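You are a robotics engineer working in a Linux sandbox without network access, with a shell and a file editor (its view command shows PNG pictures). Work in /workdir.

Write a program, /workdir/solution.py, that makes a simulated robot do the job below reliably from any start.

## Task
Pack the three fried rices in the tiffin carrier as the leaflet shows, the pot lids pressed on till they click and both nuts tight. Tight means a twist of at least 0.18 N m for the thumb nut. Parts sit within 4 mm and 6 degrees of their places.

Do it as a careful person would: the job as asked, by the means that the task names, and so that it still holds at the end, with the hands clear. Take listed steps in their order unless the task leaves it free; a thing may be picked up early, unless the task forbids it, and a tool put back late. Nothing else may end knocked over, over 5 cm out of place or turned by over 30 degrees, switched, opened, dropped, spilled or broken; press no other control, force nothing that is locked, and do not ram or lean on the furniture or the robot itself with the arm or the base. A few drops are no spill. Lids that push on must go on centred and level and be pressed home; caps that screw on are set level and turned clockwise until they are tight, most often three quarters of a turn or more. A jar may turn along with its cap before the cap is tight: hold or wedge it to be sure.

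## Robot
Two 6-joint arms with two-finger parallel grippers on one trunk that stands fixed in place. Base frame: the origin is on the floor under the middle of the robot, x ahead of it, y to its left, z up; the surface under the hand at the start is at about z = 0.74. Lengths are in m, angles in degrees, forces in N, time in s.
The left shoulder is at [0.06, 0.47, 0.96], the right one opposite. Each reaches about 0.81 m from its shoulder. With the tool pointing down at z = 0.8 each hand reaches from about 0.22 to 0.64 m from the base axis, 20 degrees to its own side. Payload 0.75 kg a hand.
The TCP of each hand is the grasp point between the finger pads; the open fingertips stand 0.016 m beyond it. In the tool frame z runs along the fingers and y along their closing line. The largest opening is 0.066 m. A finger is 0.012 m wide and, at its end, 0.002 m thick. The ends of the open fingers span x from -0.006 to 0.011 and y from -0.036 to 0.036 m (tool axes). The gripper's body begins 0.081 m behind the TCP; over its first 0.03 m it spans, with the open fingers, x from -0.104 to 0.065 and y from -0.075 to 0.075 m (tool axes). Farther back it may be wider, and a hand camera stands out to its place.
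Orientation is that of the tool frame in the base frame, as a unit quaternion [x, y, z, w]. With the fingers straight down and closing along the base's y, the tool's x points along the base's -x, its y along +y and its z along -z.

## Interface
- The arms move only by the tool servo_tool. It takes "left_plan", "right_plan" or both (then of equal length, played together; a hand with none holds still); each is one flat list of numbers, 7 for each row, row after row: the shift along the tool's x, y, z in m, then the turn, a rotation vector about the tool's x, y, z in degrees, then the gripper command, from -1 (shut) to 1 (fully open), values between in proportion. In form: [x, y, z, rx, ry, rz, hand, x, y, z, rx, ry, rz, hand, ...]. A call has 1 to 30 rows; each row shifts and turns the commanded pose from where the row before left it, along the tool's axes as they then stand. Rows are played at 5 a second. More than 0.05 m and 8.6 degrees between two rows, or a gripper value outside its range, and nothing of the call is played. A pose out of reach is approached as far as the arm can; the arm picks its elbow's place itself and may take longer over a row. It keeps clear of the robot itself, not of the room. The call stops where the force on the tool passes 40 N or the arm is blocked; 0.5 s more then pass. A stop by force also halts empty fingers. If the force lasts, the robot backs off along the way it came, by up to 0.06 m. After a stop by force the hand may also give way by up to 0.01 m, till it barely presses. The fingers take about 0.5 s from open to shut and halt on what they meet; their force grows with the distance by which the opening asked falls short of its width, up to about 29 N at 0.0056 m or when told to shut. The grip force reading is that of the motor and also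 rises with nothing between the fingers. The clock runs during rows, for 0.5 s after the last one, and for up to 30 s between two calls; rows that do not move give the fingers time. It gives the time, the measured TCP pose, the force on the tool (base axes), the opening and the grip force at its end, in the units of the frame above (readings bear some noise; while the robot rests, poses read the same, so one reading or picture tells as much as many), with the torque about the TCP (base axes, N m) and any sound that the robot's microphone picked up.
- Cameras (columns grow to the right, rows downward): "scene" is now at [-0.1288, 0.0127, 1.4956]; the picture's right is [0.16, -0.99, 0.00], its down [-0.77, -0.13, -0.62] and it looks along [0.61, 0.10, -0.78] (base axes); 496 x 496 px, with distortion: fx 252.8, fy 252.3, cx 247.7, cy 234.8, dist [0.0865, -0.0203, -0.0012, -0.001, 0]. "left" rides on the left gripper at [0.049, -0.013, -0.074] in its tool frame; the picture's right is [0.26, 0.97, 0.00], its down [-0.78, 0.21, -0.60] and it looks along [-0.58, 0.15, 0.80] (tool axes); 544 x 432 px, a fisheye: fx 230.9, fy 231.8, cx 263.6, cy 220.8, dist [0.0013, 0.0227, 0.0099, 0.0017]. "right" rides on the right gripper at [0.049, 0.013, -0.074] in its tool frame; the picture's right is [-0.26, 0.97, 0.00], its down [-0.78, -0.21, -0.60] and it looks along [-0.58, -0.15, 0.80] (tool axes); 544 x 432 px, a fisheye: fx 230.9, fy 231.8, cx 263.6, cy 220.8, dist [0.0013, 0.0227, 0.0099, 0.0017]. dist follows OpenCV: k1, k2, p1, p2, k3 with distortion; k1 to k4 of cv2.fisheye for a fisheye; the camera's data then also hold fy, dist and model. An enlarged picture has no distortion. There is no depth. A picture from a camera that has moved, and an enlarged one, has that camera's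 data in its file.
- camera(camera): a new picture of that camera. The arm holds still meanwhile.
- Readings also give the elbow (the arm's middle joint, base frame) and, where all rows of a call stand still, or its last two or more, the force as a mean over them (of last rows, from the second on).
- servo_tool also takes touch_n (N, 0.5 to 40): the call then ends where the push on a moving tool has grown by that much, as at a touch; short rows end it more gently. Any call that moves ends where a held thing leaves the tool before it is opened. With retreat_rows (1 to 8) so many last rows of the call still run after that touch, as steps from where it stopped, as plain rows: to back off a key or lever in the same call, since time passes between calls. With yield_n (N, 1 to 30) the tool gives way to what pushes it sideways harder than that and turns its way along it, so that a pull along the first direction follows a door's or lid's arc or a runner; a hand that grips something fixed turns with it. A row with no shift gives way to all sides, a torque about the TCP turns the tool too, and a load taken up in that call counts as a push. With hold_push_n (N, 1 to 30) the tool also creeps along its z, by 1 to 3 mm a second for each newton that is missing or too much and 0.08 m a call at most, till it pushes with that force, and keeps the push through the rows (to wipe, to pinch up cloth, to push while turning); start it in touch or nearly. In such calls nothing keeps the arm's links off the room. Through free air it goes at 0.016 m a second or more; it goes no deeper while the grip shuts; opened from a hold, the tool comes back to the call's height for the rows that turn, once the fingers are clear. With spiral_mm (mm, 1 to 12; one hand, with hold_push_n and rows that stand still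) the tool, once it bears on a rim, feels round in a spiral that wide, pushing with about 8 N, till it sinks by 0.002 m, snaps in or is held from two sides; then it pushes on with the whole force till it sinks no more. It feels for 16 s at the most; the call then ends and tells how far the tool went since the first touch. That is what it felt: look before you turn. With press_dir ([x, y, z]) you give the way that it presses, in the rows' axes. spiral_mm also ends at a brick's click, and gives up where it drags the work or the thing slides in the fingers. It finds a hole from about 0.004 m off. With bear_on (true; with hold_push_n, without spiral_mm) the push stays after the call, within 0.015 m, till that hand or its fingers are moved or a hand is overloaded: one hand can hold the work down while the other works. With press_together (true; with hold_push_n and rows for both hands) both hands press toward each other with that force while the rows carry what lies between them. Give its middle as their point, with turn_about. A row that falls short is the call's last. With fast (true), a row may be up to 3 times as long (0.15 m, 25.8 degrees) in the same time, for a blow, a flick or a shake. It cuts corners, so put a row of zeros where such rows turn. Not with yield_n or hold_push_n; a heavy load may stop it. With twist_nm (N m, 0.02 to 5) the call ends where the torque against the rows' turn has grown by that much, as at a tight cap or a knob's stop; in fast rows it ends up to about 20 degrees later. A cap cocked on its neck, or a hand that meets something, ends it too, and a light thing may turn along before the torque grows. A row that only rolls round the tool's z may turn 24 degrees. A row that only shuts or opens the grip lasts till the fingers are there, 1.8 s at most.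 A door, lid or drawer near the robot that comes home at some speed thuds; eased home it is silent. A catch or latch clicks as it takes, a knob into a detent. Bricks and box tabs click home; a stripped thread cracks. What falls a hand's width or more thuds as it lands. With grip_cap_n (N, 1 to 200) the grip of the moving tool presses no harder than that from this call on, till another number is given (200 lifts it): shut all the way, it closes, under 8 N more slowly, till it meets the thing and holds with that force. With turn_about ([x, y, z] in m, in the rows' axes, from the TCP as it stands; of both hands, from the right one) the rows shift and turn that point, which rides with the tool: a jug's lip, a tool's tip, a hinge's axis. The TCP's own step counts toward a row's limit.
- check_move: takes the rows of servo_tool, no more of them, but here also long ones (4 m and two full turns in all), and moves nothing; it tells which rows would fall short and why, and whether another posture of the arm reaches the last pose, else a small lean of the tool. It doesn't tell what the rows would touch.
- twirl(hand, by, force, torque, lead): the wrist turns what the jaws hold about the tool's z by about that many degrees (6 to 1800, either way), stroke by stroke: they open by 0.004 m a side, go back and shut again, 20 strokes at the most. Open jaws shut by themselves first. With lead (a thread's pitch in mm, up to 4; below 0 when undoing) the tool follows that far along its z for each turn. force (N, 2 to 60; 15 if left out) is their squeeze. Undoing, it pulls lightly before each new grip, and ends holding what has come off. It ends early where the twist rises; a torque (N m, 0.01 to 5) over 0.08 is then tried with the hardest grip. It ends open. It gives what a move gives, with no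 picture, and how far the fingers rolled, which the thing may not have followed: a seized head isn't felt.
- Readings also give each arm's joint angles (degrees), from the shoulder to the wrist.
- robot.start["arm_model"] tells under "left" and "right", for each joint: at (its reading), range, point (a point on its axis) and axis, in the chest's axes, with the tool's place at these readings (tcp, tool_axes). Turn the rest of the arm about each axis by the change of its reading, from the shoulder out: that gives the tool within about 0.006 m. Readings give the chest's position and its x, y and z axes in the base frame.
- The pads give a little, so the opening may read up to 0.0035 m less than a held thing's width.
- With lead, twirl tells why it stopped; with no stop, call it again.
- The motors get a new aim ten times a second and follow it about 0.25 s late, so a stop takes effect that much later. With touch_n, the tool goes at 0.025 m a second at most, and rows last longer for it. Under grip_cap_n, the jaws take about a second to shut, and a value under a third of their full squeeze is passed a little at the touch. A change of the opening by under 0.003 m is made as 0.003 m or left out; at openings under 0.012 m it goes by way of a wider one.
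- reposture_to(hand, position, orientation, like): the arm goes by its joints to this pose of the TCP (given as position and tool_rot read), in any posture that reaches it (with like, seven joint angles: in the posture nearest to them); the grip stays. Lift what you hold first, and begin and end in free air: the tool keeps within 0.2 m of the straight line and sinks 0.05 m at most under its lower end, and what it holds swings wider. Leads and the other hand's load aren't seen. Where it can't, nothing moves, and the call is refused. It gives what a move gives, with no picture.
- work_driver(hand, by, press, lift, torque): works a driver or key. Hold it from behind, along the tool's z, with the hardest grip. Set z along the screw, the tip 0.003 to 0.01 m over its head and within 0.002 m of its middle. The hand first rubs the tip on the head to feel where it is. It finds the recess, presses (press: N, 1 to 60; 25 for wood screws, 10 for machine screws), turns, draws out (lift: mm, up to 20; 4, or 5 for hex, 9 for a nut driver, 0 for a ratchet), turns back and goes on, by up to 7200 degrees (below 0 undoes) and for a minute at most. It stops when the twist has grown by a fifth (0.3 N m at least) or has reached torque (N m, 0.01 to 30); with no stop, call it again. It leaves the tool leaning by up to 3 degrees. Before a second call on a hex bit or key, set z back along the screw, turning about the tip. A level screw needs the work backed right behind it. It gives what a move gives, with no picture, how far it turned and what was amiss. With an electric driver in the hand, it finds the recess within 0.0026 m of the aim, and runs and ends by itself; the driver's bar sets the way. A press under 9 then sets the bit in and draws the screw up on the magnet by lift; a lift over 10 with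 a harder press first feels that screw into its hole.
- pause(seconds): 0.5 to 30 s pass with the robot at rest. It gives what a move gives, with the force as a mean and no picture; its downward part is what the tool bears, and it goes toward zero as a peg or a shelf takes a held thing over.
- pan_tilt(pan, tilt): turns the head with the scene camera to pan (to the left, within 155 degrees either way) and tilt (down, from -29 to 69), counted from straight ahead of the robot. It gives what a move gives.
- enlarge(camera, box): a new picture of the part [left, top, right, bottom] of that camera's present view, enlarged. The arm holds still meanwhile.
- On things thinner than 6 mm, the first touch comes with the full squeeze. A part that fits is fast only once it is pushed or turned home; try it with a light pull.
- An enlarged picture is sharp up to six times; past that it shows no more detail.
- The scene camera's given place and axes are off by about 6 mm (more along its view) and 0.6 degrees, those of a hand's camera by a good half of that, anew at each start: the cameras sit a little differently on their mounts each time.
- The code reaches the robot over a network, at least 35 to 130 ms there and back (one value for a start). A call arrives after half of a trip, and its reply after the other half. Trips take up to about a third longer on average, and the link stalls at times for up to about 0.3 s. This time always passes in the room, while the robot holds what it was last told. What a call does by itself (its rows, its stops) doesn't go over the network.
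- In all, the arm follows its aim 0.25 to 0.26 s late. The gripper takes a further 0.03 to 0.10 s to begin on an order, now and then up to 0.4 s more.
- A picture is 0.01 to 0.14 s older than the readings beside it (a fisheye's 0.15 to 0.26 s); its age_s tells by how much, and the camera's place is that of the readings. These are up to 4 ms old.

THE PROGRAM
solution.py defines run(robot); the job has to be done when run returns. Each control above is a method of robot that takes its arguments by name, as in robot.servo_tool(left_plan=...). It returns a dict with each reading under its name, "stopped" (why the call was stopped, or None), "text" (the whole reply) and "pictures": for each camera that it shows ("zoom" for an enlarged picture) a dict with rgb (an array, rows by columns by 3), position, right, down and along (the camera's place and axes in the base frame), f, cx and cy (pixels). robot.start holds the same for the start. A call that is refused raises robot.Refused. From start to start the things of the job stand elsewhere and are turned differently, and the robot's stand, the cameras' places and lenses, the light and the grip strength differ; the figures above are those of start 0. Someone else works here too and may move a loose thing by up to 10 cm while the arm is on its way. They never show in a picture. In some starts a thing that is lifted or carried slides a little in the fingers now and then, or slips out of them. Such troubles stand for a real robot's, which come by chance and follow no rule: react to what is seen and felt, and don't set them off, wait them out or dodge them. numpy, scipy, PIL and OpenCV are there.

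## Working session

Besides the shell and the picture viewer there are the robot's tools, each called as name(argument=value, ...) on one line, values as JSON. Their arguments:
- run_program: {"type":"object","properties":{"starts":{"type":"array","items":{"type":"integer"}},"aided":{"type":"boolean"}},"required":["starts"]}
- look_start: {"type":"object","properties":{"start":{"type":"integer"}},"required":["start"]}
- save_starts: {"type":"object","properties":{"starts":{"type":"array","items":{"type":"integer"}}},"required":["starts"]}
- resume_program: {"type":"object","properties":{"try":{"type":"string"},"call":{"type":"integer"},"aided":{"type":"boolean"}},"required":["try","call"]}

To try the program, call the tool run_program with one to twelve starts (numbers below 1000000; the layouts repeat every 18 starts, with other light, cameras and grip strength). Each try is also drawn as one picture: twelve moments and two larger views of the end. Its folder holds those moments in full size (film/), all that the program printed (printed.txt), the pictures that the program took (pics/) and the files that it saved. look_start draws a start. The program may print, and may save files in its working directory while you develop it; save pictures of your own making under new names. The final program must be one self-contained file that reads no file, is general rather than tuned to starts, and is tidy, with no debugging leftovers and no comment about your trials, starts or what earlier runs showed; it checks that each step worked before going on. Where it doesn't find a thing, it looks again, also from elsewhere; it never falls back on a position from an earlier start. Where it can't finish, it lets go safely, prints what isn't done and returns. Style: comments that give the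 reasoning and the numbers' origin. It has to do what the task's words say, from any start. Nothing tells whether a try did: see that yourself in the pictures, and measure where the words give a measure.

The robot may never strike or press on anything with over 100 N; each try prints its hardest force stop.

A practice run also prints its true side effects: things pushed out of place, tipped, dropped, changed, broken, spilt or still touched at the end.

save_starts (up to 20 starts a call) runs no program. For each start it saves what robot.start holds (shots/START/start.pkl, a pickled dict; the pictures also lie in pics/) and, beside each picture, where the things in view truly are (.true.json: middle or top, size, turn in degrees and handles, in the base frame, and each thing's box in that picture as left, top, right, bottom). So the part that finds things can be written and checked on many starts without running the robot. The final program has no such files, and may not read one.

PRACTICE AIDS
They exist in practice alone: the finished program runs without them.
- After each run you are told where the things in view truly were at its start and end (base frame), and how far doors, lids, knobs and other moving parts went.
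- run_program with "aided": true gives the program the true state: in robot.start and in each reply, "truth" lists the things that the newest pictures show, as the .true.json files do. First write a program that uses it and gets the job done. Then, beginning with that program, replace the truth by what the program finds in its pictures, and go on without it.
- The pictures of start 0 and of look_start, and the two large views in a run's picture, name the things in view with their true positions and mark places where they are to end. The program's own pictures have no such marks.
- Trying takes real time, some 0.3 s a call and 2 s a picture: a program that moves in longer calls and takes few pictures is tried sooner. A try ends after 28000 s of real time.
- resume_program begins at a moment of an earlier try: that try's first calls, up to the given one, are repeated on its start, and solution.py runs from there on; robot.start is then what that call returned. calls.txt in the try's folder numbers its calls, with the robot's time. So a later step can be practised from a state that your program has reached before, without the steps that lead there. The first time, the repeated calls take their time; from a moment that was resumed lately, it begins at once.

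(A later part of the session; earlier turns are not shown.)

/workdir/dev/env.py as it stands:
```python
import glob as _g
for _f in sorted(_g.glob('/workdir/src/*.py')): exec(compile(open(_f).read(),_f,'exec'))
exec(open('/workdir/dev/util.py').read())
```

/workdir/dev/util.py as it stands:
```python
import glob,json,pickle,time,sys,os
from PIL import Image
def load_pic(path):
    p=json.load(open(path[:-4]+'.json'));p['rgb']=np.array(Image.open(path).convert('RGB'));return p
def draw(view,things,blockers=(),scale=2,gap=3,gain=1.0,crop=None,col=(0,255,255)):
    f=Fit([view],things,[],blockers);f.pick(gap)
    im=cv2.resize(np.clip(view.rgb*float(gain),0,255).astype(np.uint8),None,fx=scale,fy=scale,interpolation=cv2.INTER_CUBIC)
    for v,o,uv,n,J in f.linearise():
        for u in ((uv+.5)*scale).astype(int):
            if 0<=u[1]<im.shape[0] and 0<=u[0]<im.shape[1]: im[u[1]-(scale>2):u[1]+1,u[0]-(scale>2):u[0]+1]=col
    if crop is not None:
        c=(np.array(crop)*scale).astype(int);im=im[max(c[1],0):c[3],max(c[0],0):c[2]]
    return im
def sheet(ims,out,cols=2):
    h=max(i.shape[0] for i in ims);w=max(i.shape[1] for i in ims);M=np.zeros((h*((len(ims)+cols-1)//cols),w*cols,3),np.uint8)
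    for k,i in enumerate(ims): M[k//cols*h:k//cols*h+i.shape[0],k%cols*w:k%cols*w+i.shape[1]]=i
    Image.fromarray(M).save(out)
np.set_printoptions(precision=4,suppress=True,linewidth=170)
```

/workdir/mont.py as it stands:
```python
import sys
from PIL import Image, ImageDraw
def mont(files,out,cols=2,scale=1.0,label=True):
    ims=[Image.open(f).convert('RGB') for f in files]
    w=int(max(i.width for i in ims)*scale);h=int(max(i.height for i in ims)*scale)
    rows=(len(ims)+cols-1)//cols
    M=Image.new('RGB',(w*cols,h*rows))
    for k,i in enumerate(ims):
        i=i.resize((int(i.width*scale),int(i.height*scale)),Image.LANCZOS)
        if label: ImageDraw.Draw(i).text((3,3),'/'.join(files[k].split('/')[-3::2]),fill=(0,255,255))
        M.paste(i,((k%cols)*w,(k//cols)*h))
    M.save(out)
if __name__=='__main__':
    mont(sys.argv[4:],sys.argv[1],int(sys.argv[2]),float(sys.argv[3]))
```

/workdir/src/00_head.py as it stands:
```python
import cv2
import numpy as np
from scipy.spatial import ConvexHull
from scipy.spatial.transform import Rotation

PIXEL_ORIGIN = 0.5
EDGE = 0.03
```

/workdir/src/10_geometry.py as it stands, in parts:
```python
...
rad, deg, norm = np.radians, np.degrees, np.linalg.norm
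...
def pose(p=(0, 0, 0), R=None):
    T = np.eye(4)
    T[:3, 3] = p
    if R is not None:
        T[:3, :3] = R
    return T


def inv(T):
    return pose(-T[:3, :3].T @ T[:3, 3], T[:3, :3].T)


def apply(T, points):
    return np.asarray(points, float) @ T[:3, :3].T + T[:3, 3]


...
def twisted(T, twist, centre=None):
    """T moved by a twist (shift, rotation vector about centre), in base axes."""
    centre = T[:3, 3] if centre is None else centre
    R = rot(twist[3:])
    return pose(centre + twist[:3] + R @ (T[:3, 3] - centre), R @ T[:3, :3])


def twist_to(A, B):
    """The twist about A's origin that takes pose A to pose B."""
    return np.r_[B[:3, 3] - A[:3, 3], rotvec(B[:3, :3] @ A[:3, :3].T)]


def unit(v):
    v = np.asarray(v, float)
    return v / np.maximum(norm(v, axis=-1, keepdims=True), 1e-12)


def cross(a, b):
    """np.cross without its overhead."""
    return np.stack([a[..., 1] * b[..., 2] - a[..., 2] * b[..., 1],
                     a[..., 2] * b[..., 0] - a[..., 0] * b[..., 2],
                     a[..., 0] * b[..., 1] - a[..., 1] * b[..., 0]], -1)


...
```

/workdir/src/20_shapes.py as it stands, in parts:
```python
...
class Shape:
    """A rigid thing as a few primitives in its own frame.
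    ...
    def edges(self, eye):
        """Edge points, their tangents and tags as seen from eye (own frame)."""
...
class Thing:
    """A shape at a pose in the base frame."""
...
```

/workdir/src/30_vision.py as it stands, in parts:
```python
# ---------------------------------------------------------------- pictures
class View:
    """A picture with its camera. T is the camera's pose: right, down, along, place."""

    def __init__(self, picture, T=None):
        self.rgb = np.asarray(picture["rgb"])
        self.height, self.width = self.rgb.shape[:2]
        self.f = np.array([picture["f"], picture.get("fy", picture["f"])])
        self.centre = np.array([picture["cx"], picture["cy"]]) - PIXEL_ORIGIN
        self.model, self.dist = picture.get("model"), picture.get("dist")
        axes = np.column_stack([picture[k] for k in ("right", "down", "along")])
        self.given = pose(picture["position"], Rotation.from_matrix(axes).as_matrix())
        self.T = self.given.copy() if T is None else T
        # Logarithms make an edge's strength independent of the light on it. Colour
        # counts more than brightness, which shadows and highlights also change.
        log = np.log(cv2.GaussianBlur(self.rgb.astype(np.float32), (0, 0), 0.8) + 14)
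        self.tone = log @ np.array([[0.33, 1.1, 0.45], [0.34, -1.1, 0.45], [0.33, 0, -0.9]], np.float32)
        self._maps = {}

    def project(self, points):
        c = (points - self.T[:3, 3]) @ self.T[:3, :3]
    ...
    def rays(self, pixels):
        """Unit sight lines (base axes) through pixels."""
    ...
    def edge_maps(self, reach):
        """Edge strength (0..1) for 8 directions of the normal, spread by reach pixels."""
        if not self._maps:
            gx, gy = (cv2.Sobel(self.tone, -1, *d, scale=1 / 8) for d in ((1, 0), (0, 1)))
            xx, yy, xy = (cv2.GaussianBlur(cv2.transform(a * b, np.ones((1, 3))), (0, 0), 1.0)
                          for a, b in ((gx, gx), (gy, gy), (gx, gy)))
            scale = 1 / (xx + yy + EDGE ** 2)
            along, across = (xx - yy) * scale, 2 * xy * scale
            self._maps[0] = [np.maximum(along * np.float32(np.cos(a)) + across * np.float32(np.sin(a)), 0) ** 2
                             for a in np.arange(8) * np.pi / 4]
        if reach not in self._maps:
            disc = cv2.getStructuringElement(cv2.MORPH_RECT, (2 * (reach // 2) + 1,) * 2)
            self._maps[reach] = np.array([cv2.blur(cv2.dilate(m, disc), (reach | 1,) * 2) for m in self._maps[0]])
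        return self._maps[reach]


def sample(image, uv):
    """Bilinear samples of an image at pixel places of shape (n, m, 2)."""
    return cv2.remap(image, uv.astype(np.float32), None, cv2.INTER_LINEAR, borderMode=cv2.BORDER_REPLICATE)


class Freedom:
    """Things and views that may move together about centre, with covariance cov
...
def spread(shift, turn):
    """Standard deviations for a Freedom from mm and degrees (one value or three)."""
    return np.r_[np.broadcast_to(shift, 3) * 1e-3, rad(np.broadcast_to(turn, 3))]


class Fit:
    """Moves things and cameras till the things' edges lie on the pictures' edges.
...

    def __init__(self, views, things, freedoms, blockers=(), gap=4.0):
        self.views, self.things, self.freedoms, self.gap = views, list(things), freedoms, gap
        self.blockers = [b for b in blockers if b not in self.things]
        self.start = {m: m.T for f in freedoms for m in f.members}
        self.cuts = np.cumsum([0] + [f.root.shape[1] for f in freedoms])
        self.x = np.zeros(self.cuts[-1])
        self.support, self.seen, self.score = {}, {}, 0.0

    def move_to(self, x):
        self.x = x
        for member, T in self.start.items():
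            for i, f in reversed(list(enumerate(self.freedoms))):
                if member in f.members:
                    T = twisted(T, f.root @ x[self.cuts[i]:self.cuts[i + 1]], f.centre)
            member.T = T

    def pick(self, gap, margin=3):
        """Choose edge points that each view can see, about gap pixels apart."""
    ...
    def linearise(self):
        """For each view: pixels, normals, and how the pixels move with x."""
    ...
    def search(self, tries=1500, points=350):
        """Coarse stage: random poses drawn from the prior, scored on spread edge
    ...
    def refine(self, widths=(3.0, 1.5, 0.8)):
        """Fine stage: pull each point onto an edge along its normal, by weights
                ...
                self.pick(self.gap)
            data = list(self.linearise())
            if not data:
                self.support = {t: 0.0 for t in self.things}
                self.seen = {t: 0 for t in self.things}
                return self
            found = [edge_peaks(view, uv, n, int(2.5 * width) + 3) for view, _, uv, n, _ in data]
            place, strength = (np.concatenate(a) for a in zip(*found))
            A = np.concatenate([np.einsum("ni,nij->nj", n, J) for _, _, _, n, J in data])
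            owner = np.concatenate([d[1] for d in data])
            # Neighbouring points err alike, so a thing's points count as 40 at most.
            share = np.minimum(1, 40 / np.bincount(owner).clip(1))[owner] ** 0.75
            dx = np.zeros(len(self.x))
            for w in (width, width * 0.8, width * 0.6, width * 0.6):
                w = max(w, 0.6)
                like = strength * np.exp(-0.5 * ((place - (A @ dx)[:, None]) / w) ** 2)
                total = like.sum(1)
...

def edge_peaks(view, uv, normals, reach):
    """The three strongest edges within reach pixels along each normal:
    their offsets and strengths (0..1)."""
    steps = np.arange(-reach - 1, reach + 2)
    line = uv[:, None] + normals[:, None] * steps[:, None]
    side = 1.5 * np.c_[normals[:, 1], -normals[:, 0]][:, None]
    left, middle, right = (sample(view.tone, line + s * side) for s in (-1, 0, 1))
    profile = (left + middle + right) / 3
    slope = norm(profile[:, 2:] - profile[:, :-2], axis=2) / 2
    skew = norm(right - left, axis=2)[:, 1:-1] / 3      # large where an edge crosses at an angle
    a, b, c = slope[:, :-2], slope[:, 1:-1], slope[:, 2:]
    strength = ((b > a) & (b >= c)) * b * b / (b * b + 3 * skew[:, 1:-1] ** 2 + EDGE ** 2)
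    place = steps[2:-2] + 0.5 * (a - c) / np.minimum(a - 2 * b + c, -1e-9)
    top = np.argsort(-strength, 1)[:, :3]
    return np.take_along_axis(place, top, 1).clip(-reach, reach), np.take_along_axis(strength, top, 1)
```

View /workdir/tmp/a.png

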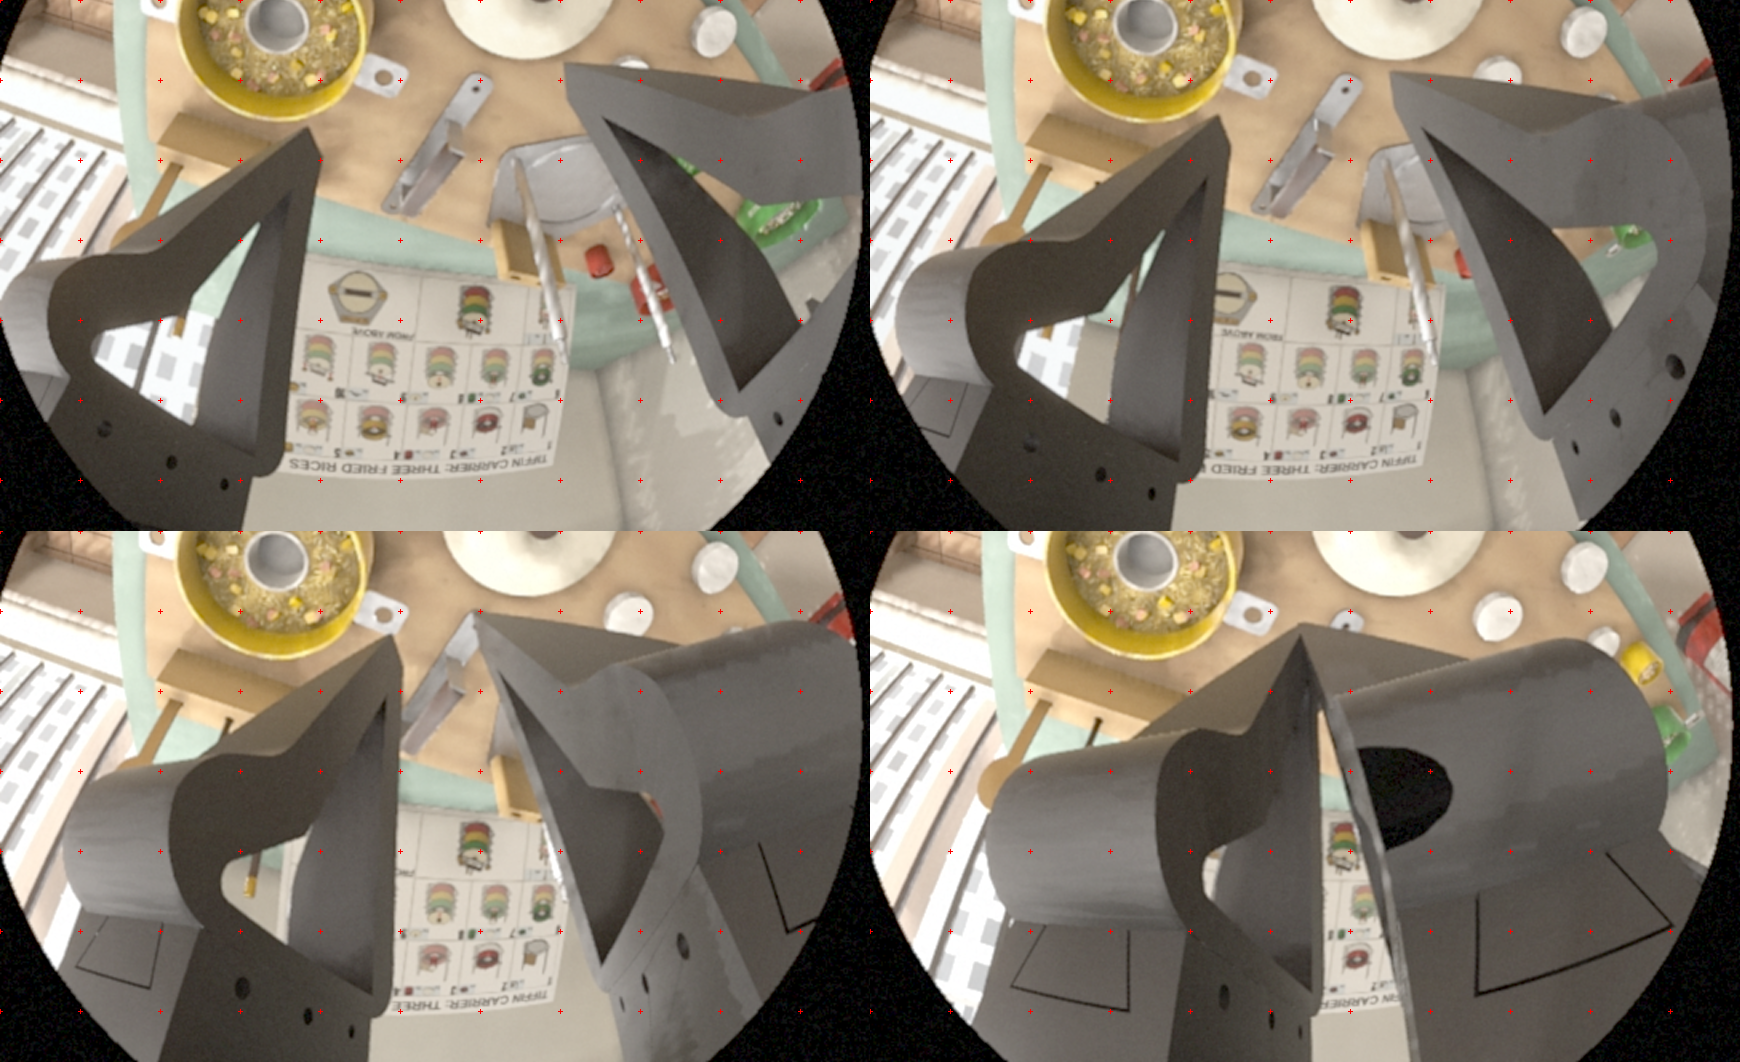

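```bash
cd /workdir/dev && cat > f2.py <<'EOF'
exec(open('/workdir/dev/env.py').read());import kin
from scipy.optimize import least_squares
log=pickle.load(open('/workdir/runs/006_start2/log.pkl','rb'))
p=log[0][3]['pictures']['right'];v=View(p);v.T=inv(kin.pose(log[0][3],'right'))@v.T
w=[.0661,.043,.0199,0];off=[(0,0),(870,0),(0,531),(870,531)]
L=dict(A=[(0,-1,307,127),(0,1,565,63),(1,-1,1219,115),(1,1,1391,72),(2,-1,391,634),(2,1,478,612)],
B=[(0,-1,320,149),(0,1,568,100),(1,-1,1230,146),(1,1,1393,103),(2,-1,402,665)],
apex=[(0,-1,290,192),(0,1,603,118),(1,-1,1205,180),(1,1,1422,127),(2,-1,385,698),(2,1,503,678)],
far=[(0,-1,257,457),(0,1,738,390),(1,-1,1180,460),(1,1,1545,413),(2,-1,372,992),(2,1,602,962)],
C=[(0,-1,275,470),(0,1,730,412),(1,-1,1197,478),(1,1,1541,437),(2,-1,386,1012),(2,1,601,987)],
notch=[(0,-1,160,250),(0,1,745,128),(1,-1,1080,240),(1,1,1545,133),(2,-1,275,755),(2,1,572,688)],
kink=[(0,-1,190,300),(1,-1,1107,308),(2,-1,307,833),(2,1,590,787)],
lobebase=[(0,-1,70,378),(1,-1,993,385),(2,-1,203,928),(3,-1,1185,930),(2,1,700,862)],
lobetop=[(1,-1,1015,250),(2,-1,222,757),(3,-1,1200,730),(2,1,620,665),(1,1,1620,108),(3,1,1335,697)],
outertop=[(2,-1,130,768),(3,-1,1080,748),(2,1,790,620),(3,1,1560,640)],
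outerbase=[(2,-1,90,912),(3,-1,1015,918),(3,1,1660,832)],
rect=[(2,-1,150,988),(3,-1,1129,1010),(3,1,1478,994),(2,1,788,930),(1,-1,948,435)])
def px(i,x,y): return np.array([(x-off[i][0])/1.6-.5,(y-off[i][1]+160)/1.6-.5])
def P(x,i,s): return np.array([x[0],s*(x[1]+w[i]/2),x[2]])
for n,obs in L.items():
    r=least_squares(lambda x:np.concatenate([v.project(P(x,i,s)[None])[0]-px(i,a,b) for i,s,a,b in obs]),[0,0,0.],x_scale=.01)
    print(n,(r.x*1e3).round(1),r.fun.round(0))
obs=[(0,-1,112,245),(0,-1,210,186),(1,-1,1015,245),(1,-1,1120,174),(2,-1,205,755),(3,-1,1140,738),(0,1,810,92),(1,1,1620,103),(2,1,680,645),(3,1,1470,660),(0,1,575,63),(0,-1,300,131),(3,1,1320,625),(2,1,490,613)]
def res(x):
    o=[]
    for i,s,a,b in obs:
        ray=v.rays(px(i,a,b))[0];n=unit(np.cross(P([x[0],x[1],.016],i,s)-v.T[:3,3],P([x[2],x[3],-.02],i,s)-v.T[:3,3]));o.append(n@ray*230)
    return o
r=least_squares(res,[.008,.002,.015,.02],x_scale=.01);print((r.x*1e3).round(1),r.fun.round(0))
EOF
python f2.py
```

```text
A [-1.8 14.6 64.6] [  5.  -2. -16.   4.  -6.   1.  -5.   2. -16.   4.   4.  -0.]
B [-22.   18.3  76.8] [  6.   1. -14.   1.  -5.  -0.  -1.   2. -17.   3.]
apex [-10.3  16.   29.9] [  5.  -2. -17.   5.  -6.   1.  -6.   4. -18.   5.   4.  -4.]
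far [-43.4  25.5 -51.8] [  4.  -1. -23.   8.  -8.  -1. -10.   2. -24.  -0.   8.  -1.]
C [-55.3  26.5 -54.6] [  4.   3. -23.   9.  -8.  -0. -10.   1. -23.  -1.   8.  -3.]
notch [ 16.8  22.  -26. ] [  1.  -1. -24.   2.  -9.   0. -14.   6. -23.   5.  11.  -1.]
kink [  0.5  19.  -30.8] [  9.   6.   2.  -1. -14.   0.  -5.  -3.]
lobebase [ 13.3  20.5 -57.3] [ 23.   3.  13.   2.  -7.  -2. -45.  -1. -20.   7.]
lobetop [ 27.7  16.1 -38.8] [  4.  -6. -14.   2. -49.  11. -23.   6. -50.  11.  22.  -3.]
outertop [11.7 70.4 -9.5] [ 10.  -3. -27.   6. -29.   6.  14.  -3.]
outerbase [ 10.8  49.8 -56.4] [ 8.  2. -9.  0. -2. -1.]
rect [ 15.2  22.5 -67.8] [ -2.  -0. -37.  -7.  16.  -5. -34.  14.  14.   5.]
[10.9 21.4 18.2 37.5] [  2.  -1.  -3.  -2.  -6. -13.  -8.  -6.  -4.   3.  -7.   1.   1.  -3.]
```

```bash
cd /workdir/dev && python - <<'EOF'
src=open('f2.py').read()
head=src[:src.index('for n,obs in L.items()')]
tail='''
names=list(L);T0=v.T.copy()
def res(x):
    v.T=twisted(T0,x[:6]);X=x[6:].reshape(-1,3)
    o=[v.project(P(X[k],i,s)[None])[0]-px(i,a,b) for k,n in enumerate(names) for i,s,a,b in L[n]]
    return np.r_[np.concatenate(o),x[:3]/.02,x[3:6]/rad(.35),(X[0,0]+X[1,0])/1e-4,(X[0,2]+X[1,2]-.032)/1e-4]
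r=least_squares(res,np.r_[np.zeros(6),np.tile([0,0,-.01],len(names))],x_scale=.01,loss='soft_l1');f=res(r.x)
print(r.x[:3]*1e3,deg(r.x[3:6]));k=0
for n,X in zip(names,r.x[6:].reshape(-1,3)): m=2*len(L[n]);print(n,(X*1e3).round(1),f[k:k+m].round(0));k+=m
'''+src[src.index('obs=[(0,-1,112'):]
open('f3.py','w').write(head+tail)
EOF
python f3.py
```

```text
[-14.0305  -7.7454   4.6681] [-0.1059 -0.0043  0.0348]
A [ 3.9  1.  17.2] [ 1. -1.  1.  1. -0. -1.  1.  0.  0. -0. -1.  0.]
B [-3.9  0.1 14.8] [ 0.  3.  0. -2.  0. -2.  2.  1.  1. -1.]
apex [-1.6  2.3 -3.8] [ 0. -1.  3.  1.  0. -1.  3.  2.  1.  0. -0. -4.]
far [-21.6   7.4 -55.4] [-0. -1.  0. -1.  1.  0. -0. -1.  2.  1.  1.  1.]
C [-28.2   7.7 -57.3] [-1.  3. -0.  1. -0.  1. -1. -1.  1. -0.  1. -1.]
notch [ 14.4   6.7 -37.9] [-1. -0.  3. -4.  2. -1. -0.  3.  6. -1.  6.  1.]
kink [  5.9   6.2 -42.8] [-5.  8.  1.  1.  3. -0.  1. -3.]
lobebase [ 15.6   7.5 -59.6] [-1.  0.  0.  1.  1. -1. -1.  0. -0.  0.]
lobetop [ 23.3   5.  -48.5] [-5. -4. -2. -1. -3. -0. -7.  2. -6.  2.  1.  1.]
outertop [ 20.7  26.2 -42.5] [ -0.  -1. -19.   3. -15.   3.  -0.  -1.]
outerbase [ 16.2  24.4 -59.9] [-0.  1.  0.  2. -0. -2.]
rect [ 17.1   9.3 -65.6] [ 0.  1. -0.  0.  0. -1. -2.  0. -4.  0.]
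[ 4.1  1.7 11.7 15.8] [ 2. -1. -1. -1. -0. -2. -1. -0. -2. -0. -1. -0.  1. -1.]
```

```bash
cd /workdir && python - <<'EOF'
s=open('src/30_vision.py').read()
old=s[s.index("        # Logarithms make an edge's"):s.index("        self._maps = {}\n\n    def project")]
s=s.replace(old,'''        self.smooth = cv2.GaussianBlur(self.rgb.astype(np.float32), (0, 0), 0.8) + 14
''')
s=s.replace('''            gx, gy = (cv2.Sobel(self.tone, -1, *d, scale=1 / 8) for d in ((1, 0), (0, 1)))
''','''            tone = cv2.transform(cv2.log(self.smooth), TONE.T)
            gx, gy = (cv2.Sobel(tone, -1, *d, scale=1 / 8) for d in ((1, 0), (0, 1)))
''')
s=s.replace('''class View:''','''# Changes are taken relative to the brightness, so that an edge's strength does not
# depend on the light. Colour counts more than brightness, which shadows change too.
TONE = np.array([[0.33, 1.1, 0.45], [0.34, -1.1, 0.45], [0.33, 0, -0.9]], np.float32)
EDGE = 0.03     # relative change per pixel that counts as half an edge


class View:''',1)
s=s[:s.index("def edge_peaks")]+'''def edge_peaks(view, uv, normals, reach):
    """The three strongest edges within reach pixels along each normal:
    their offsets and strengths (0..1)."""
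    steps = np.arange(-reach - 2, reach + 3)
    line = uv[:, None] + normals[:, None] * steps[:, None]
    side = 1.5 * np.c_[normals[:, 1], -normals[:, 0]][:, None]
    left, middle, right = (sample(view.smooth, line + s * side) for s in (-1, 0, 1))
    profile = (left + middle + right) / 3
    level = profile[:, :-4] + profile[:, 4:]
    rise = profile[:, 2:] - profile[:, :-2]
    a, b, c, skew = (np.sqrt((((d / level) @ TONE) ** 2).sum(2)) for d in
                     (rise[:, :-2], rise[:, 1:-1], rise[:, 2:], (right - left)[:, 2:-2]))
    # skew is large where an edge crosses at an angle.
    strength = ((b > a) & (b >= c)) * b * b / (b * b + 1.3 * skew ** 2 + EDGE ** 2)
    place = steps[2:-2] + 0.5 * (a - c) / np.minimum(a - 2 * b + c, -1e-9)
    top = np.argsort(-strength, 1)[:, :3]
    return np.take_along_axis(place, top, 1).clip(-reach, reach), np.take_along_axis(strength, top, 1)
'''
open('src/30_vision.py','w').write(s)
EOF
sed -i '/^EDGE/d' src/00_head.py
cat > dev/bundle.py <<'EOF'
from scipy.spatial import cKDTree
def bundle(groups,build,D,names,rounds=(1.5,1,.7,.5,.4),prior=1.,minpx=.7):
    """groups: list of dict(things, freedoms=callable->list, sets=[(views,things,blockers)]); things have .kind; shapes=build(D)[kind]"""
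    for wmm in rounds:
        S=build(D);SP={n:build({**D,n:D[n]+1e-7}) for n in names};N=len(names)
        dep={k:[j for j,n in enumerate(names) if not(SP[n][k].points.shape==S[k].points.shape and np.array_equal(SP[n][k].points,S[k].points) and str(SP[n][k].cones)==str(S[k].cones))] for k in S}
        H=np.eye(N)*prior;b=np.zeros(N);tot=[]
        for G in groups:
            for t in G['things']:t.shape=S[t.kind]
            if 'all' not in G: G['fr']=G['freedoms']();G['all']=Fit([],[],G['fr'])
            AL=G['all'];nx=len(AL.x);AA=np.zeros((nx+N,nx+N));AA[:nx,:nx]=np.eye(nx);bb=np.r_[-AL.x,np.zeros(N)]
            for views,things,blockers in G['sets']:
                ids=[i for i,f in enumerate(G['fr']) if any(m in f.members for m in views+things)]
                f=Fit(views,things,[G['fr'][i] for i in ids],blockers,gap=3);f.pick(3)
                idx=np.concatenate([np.arange(AL.cuts[i],AL.cuts[i+1]) for i in ids]+[nx+np.arange(N)])
                for (view,owner,uv,n,J),(_,_,P,_,_) in zip(f.linearise(),f.picked):
                    JD=np.zeros((len(uv),N));pxmm=np.zeros(len(uv))
                    for k,t in enumerate(things):
                        m=owner==k
                        if not m.any():continue
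                        eye=apply(inv(t.T),view.T[:3,3]);P0=t.shape.edges(eye)[0];ii=cKDTree(P0).query(P[m])[1]
                        pxmm[m]=view.f[0]*1e-3/norm(apply(t.T,P[m])-view.T[:3,3],axis=1)
                        for j in dep[t.kind]:
                            P1=SP[names[j]][t.kind].edges(eye)[0]
                            if len(P1)==len(P0): JD[m,j]=((view.project(apply(t.T,P1[ii]))-uv[m])*n[m]).sum(1)*1e4
                    w=np.maximum(minpx,pxmm*wmm);place,stn=edge_peaks(view,uv,n,14)
                    like=stn*np.exp(-.5*(place/w[:,None])**2);T=like.sum(1);wt=T/(T+.15)/w**2*np.minimum(1,pxmm)**2;tg=(like*place).sum(1)/(T+1e-9);tot.append(T.clip(0,1))
                    A=np.c_[np.einsum('ni,nij->nj',n,J),JD];AA[np.ix_(idx,idx)]+=A.T@(A*wt[:,None]);bb[idx]+=A.T@(wt*tg)
            K=np.linalg.solve(AA[:nx,:nx],np.c_[AA[:nx,nx:],bb[:nx]]);H+=AA[nx:,nx:]-AA[nx:,:nx]@K[:,:-1];b+=bb[nx:]-AA[nx:,:nx]@K[:,-1];G['K']=K
        dd=np.linalg.solve(H,b)
        for G in groups: G['all'].move_to(G['all'].x+G['K'][:,-1]-G['K'][:,:-1]@dd)
        for n,d in zip(names,dd):D[n]+=d*1e-3
        print('round',wmm,np.concatenate(tot).mean().round(3))
    S=build(D)
    for G in groups:
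        for t in G['things']:t.shape=S[t.kind]
    print(' '.join(f'{n}={D[n]*1e3:.2f}' for n in names))
EOF
cat > dev/f4.py <<'EOF'
exec(open('/workdir/dev/env.py').read());exec(open('/workdir/dev/bundle.py').read());import kin
D=dict(ax=.0077,ay=.0002,az=.016,bx=-.0005,by=.0002,bz=.015,b2x=-.0011,b2y=.0002,cx=-.0197,cy=.0062,o0x=.0077,o0y=.0017,o1x=.0153,o1y=.0158)
WS=[]
def build(d):
    d=type('D',(),d);S={}
    for w in WS:
        s=S[w]=Shape(.00049)
        for k in(-1,1):
            P=lambda x,y,z:[x,k*(w/2+y),z]
            s.line(P(d.ax,d.ay,d.az),P(d.bx,d.by,d.bz));s.line(P(d.b2x,d.b2y,.014),P(d.cx,d.cy,-.045));s.line(P(d.o0x,d.o0y,.016),P(d.o1x,d.o1y,-.02))
    return S
groups=[]
def add(pics,name):
    views=[];sets=[];things=[]
    for p,w,M in pics:
        v=View(p);v.T=M.copy();w=round(w,4);t=Thing('g',None,pose());t.kind=w
        if w not in WS:WS.append(w)
        views.append(v);things.append(t);sets.append(([v],[t],[]))
    groups.append(dict(things=things,sets=sets,views=views,M=M,name=name,freedoms=lambda:[Freedom(views,views[0].T[:3,3],spread(5,.35))]))
for st in(2,6,10,14):
    if st==10:continue
    log=pickle.load(open(f'/workdir/runs/006_start{st}/log.pkl','rb'))
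    for h in('left','right'):
        M=inv(kin.pose(log[0][3],h))@View(log[0][3]['pictures'][h]).T
        add([(list(r['pictures'].values())[0],k['read'][h+'_width'],M) for tag,cl,cr,r,k in log if tag=='fzoom' and k['h']==h and k['read'][h+'_width']>.01],(st,h))
for st in range(18):
    r=pickle.load(open(f'/workdir/shots/{st}/start.pkl','rb'))
    for h in('left','right'): add([(r['pictures'][h],.066,inv(kin.pose(r,h))@View(r['pictures'][h]).T)],(st,h))
S=build(D)
for G in groups:
    for t in G['things']:t.shape=S[t.kind]
    fr=G['freedoms']();G['fr']=fr;G['all']=Fit([],[],fr);f=Fit(G['views'][:1],G['things'][:1],fr).search(3000).search().refine();G['score']=f.score;G['all'].move_to(f.x)
    for v in G['views']:v._maps={}
print(np.round([G['score'] for G in groups],2))
use=[G for G in groups if G['score']>.5]
bundle(use,build,D,[k for k in D if k not in('ax','az')],rounds=(1,.7,.5,.4,.3,.3,.3,.2))
for h in('left','right'):
    E=np.array([twist_to(G['M'],G['views'][0].T) for G in use if G['name'][1]==h]);print(h,(E[:,:3].mean(0)*1e3).round(1),(E[:,:3].std(0)*1e3).round(1),deg(E[:,3:].mean(0)).round(2),deg(E[:,3:].std(0)).round(2))
for G in groups[:6]+groups[10:12]+groups[18:20]+groups[34:36]:print(G['name'],(G['M'][:3,3]*1e3).round(1),(G['views'][0].T[:3,3]*1e3).round(1),deg(twist_to(G['M'],G['views'][0].T)[3:]).round(2))
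sheet([draw(s[0][0],s[1],scale=1,gain=1.5) for G in groups[:2] for s in G['sets']],'/workdir/tmp/a.png',3)
EOF
cd dev && python f4.py
```

```text
[0.64 0.66 0.62 0.69 0.64 0.65 0.71 0.71 0.71 0.64 0.72 0.69 0.7  0.7  0.74 0.69 0.7  0.73 0.71 0.7  0.7  0.72 0.72 0.64 0.68 0.75 0.72 0.74 0.71 0.65 0.69 0.71 0.75
 0.71 0.73 0.69 0.7  0.73 0.72 0.71 0.7  0.72]
round 1 0.866
round 0.7 0.864
round 0.5 0.875
round 0.4 0.881
round 0.3 0.873
round 0.3 0.877
round 0.3 0.877
round 0.2 0.864
ay=0.04 bx=-0.66 by=-0.10 bz=15.30 b2x=-0.62 b2y=0.07 cx=-21.98 cy=6.05 o0x=9.56 o0y=1.93 o1x=16.78 o1y=17.73
left [-0.6 -1.4  4.3] [3.3 2.5 6.2] [-0.24 -0.01 -0.59] [0.35 0.14 0.84]
right [-0.4 -3.3  4.3] [4.3 3.4 5.2] [-0.18  0.04 -0.7 ] [0.27 0.18 0.71]
(2, 'left') [ 48.4 -13.2 -73.8] [ 50.2 -12.4 -77.8] [-0.15  0.03 -0.36]
(2, 'right') [ 50.4  13.2 -73.2] [ 41.8   6.6 -68.6] [ 0.29 -0.18  0.49]
(6, 'left') [ 49.4 -13.3 -73.7] [ 50.6 -12.2 -76.5] [0.47 0.11 0.27]
(6, 'right') [ 47.8  13.5 -74.2] [ 50.7  18.9 -76.8] [-0.18  0.03 -0.04]
(14, 'left') [ 49.1 -12.9 -73.6] [ 52.4 -12.4 -72.1] [-0.21 -0.09 -0.19]
(14, 'right') [ 47.6  12.5 -74. ] [ 51.9   9.5 -75.1] [ 0.24 -0.06  0.1 ]
(2, 'left') [ 48.4 -13.2 -73.8] [ 45.  -16.8 -63.8] [-0.63  0.06 -1.89]
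(2, 'right') [ 50.4  13.2 -73.2] [ 38.9   1.7 -59. ] [-0.03 -0.01 -0.66]
(6, 'left') [ 49.4 -13.3 -73.7] [ 50.6 -12.2 -76.3] [0.39 0.05 0.34]
(6, 'right') [ 47.8  13.5 -74.2] [ 49.1  14.8 -70.7] [-0.36  0.05 -1.09]
(14, 'left') [ 49.1 -12.9 -73.6] [ 52.3 -12.1 -71.9] [-0.18 -0.01 -0.09]
(14, 'right') [ 47.6  12.5 -74. ] [ 51.7   9.3 -74.6] [ 0.15 -0.04  0.02]
```

View /workdir/tmp/a.png

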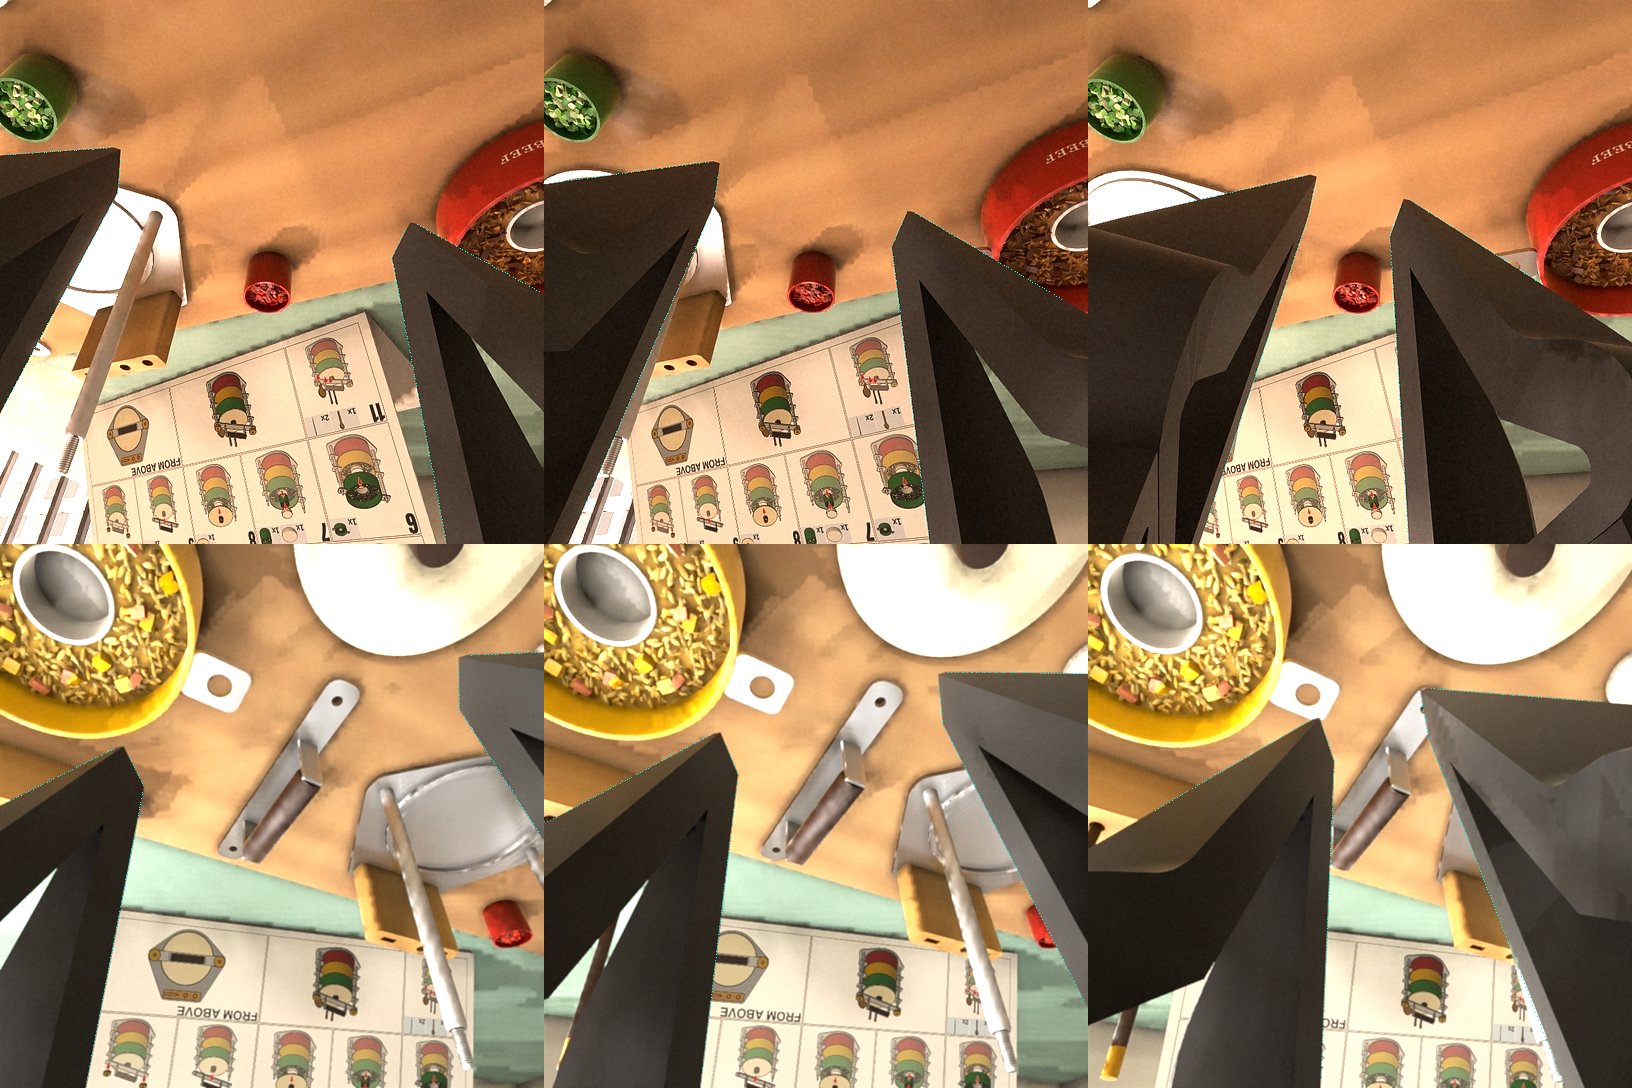

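```bash
cd /workdir/dev && sed -i "s/add(\[(r\['pictures'\]\[h\],.066,/add([(r['pictures'][h],r[h+'_width'],/" f4.py && python f4.py | tail -16; cd ..; python mont.py tmp/a.png 3 1 runs/005_start3/pics/011_zoom.png runs/005_start3/pics/016_zoom.png runs/005_start3/pics/043_zoom.png runs/005_start3/pics/047_zoom.png runs/005_start3/pics/052_zoom.png runs/005_start3/pics/053_zoom.png runs/005_start3/pics/032_zoom.png runs/005_start3/pics/027_zoom.png runs/005_start3/pics/040_zoom.png
```

```text
round 0.2 0.864
ay=0.04 bx=-0.66 by=-0.10 bz=15.31 b2x=-0.63 b2y=0.07 cx=-21.98 cy=6.05 o0x=9.56 o0y=1.93 o1x=16.77 o1y=17.74
left [-0.6 -1.4  4.3] [3.3 2.4 6.2] [-0.24 -0.01 -0.59] [0.35 0.14 0.84]
right [-0.4 -3.3  4.3] [4.3 3.4 5.2] [-0.18  0.04 -0.7 ] [0.27 0.18 0.71]
(2, 'left') [ 48.4 -13.2 -73.8] [ 50.2 -12.4 -77.8] [-0.14  0.02 -0.36]
(2, 'right') [ 50.4  13.2 -73.2] [ 41.8   6.6 -68.6] [ 0.29 -0.18  0.49]
(6, 'left') [ 49.4 -13.3 -73.7] [ 50.6 -12.2 -76.5] [0.47 0.11 0.27]
(6, 'right') [ 47.8  13.5 -74.2] [ 50.7  18.9 -76.8] [-0.18  0.02 -0.04]
(14, 'left') [ 49.1 -12.9 -73.6] [ 52.4 -12.4 -72.1] [-0.21 -0.09 -0.19]
(14, 'right') [ 47.6  12.5 -74. ] [ 51.9   9.5 -75. ] [ 0.24 -0.07  0.1 ]
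(2, 'left') [ 48.4 -13.2 -73.8] [ 45.  -16.8 -64. ] [-0.63  0.06 -1.88]
(2, 'right') [ 50.4  13.2 -73.2] [ 38.9   1.7 -59.1] [-0.03 -0.03 -0.66]
(6, 'left') [ 49.4 -13.3 -73.7] [ 50.6 -12.2 -76.3] [0.39 0.05 0.33]
(6, 'right') [ 47.8  13.5 -74.2] [ 49.1  14.8 -70.7] [-0.37  0.05 -1.09]
(14, 'left') [ 49.1 -12.9 -73.6] [ 52.3 -12.1 -71.9] [-0.18 -0.01 -0.09]
(14, 'right') [ 47.6  12.5 -74. ] [ 51.7   9.3 -74.6] [ 0.16 -0.05  0.02]
```

View /workdir/tmp/a.png

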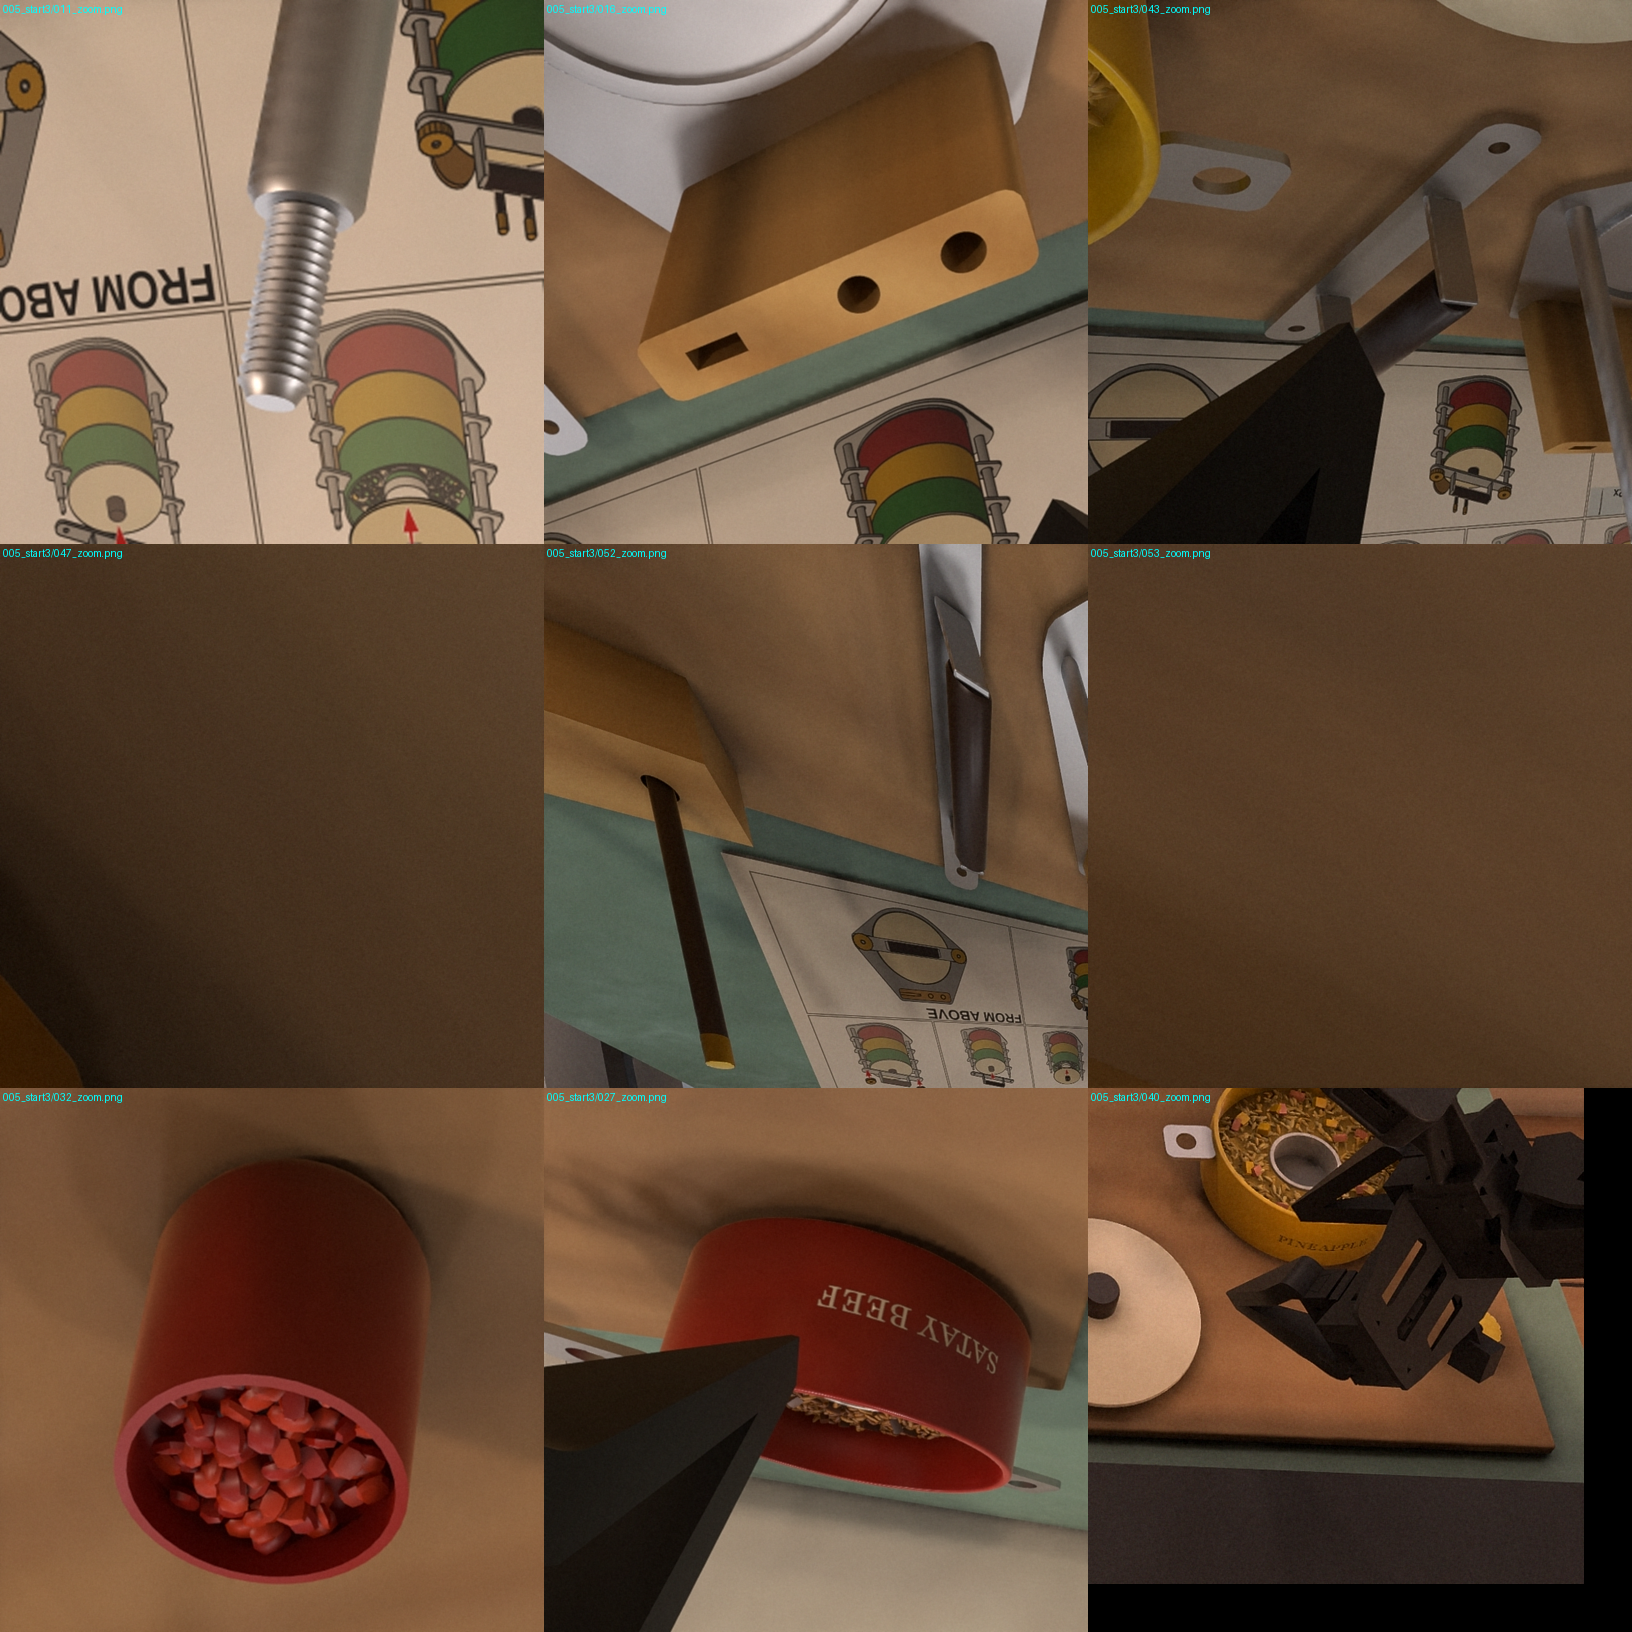

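```bash
cd /workdir/dev && cat >> f4.py <<'EOF'
sheet([draw(s[0][0],s[1],scale=2,gain=1.5,crop=(100,100,460,400)) for G in groups[10:12]+groups[18:20] for s in G['sets']],'/workdir/tmp/a.png',2)
print(np.round([twist_to(G['M'],G['views'][0].T)[2]*1e3 for G in groups]))
EOF
python f4.py | tail -2
```

```text
(14, 'right') [ 47.6  12.5 -74. ] [ 51.7   9.3 -74.6] [ 0.16 -0.05  0.02]
[-4.  5. -3. -3.  2. -1.  8.  5.  4. 10. 10. 14. -2. -7. -1. 10. 16.  4. -3.  4. -4.  7.  8.  8.  3.  1.  9.  7.  2. 10.  0.  4. 15.  5.  2. -1.  5. -6. 10.  6. 14. 10.]
```

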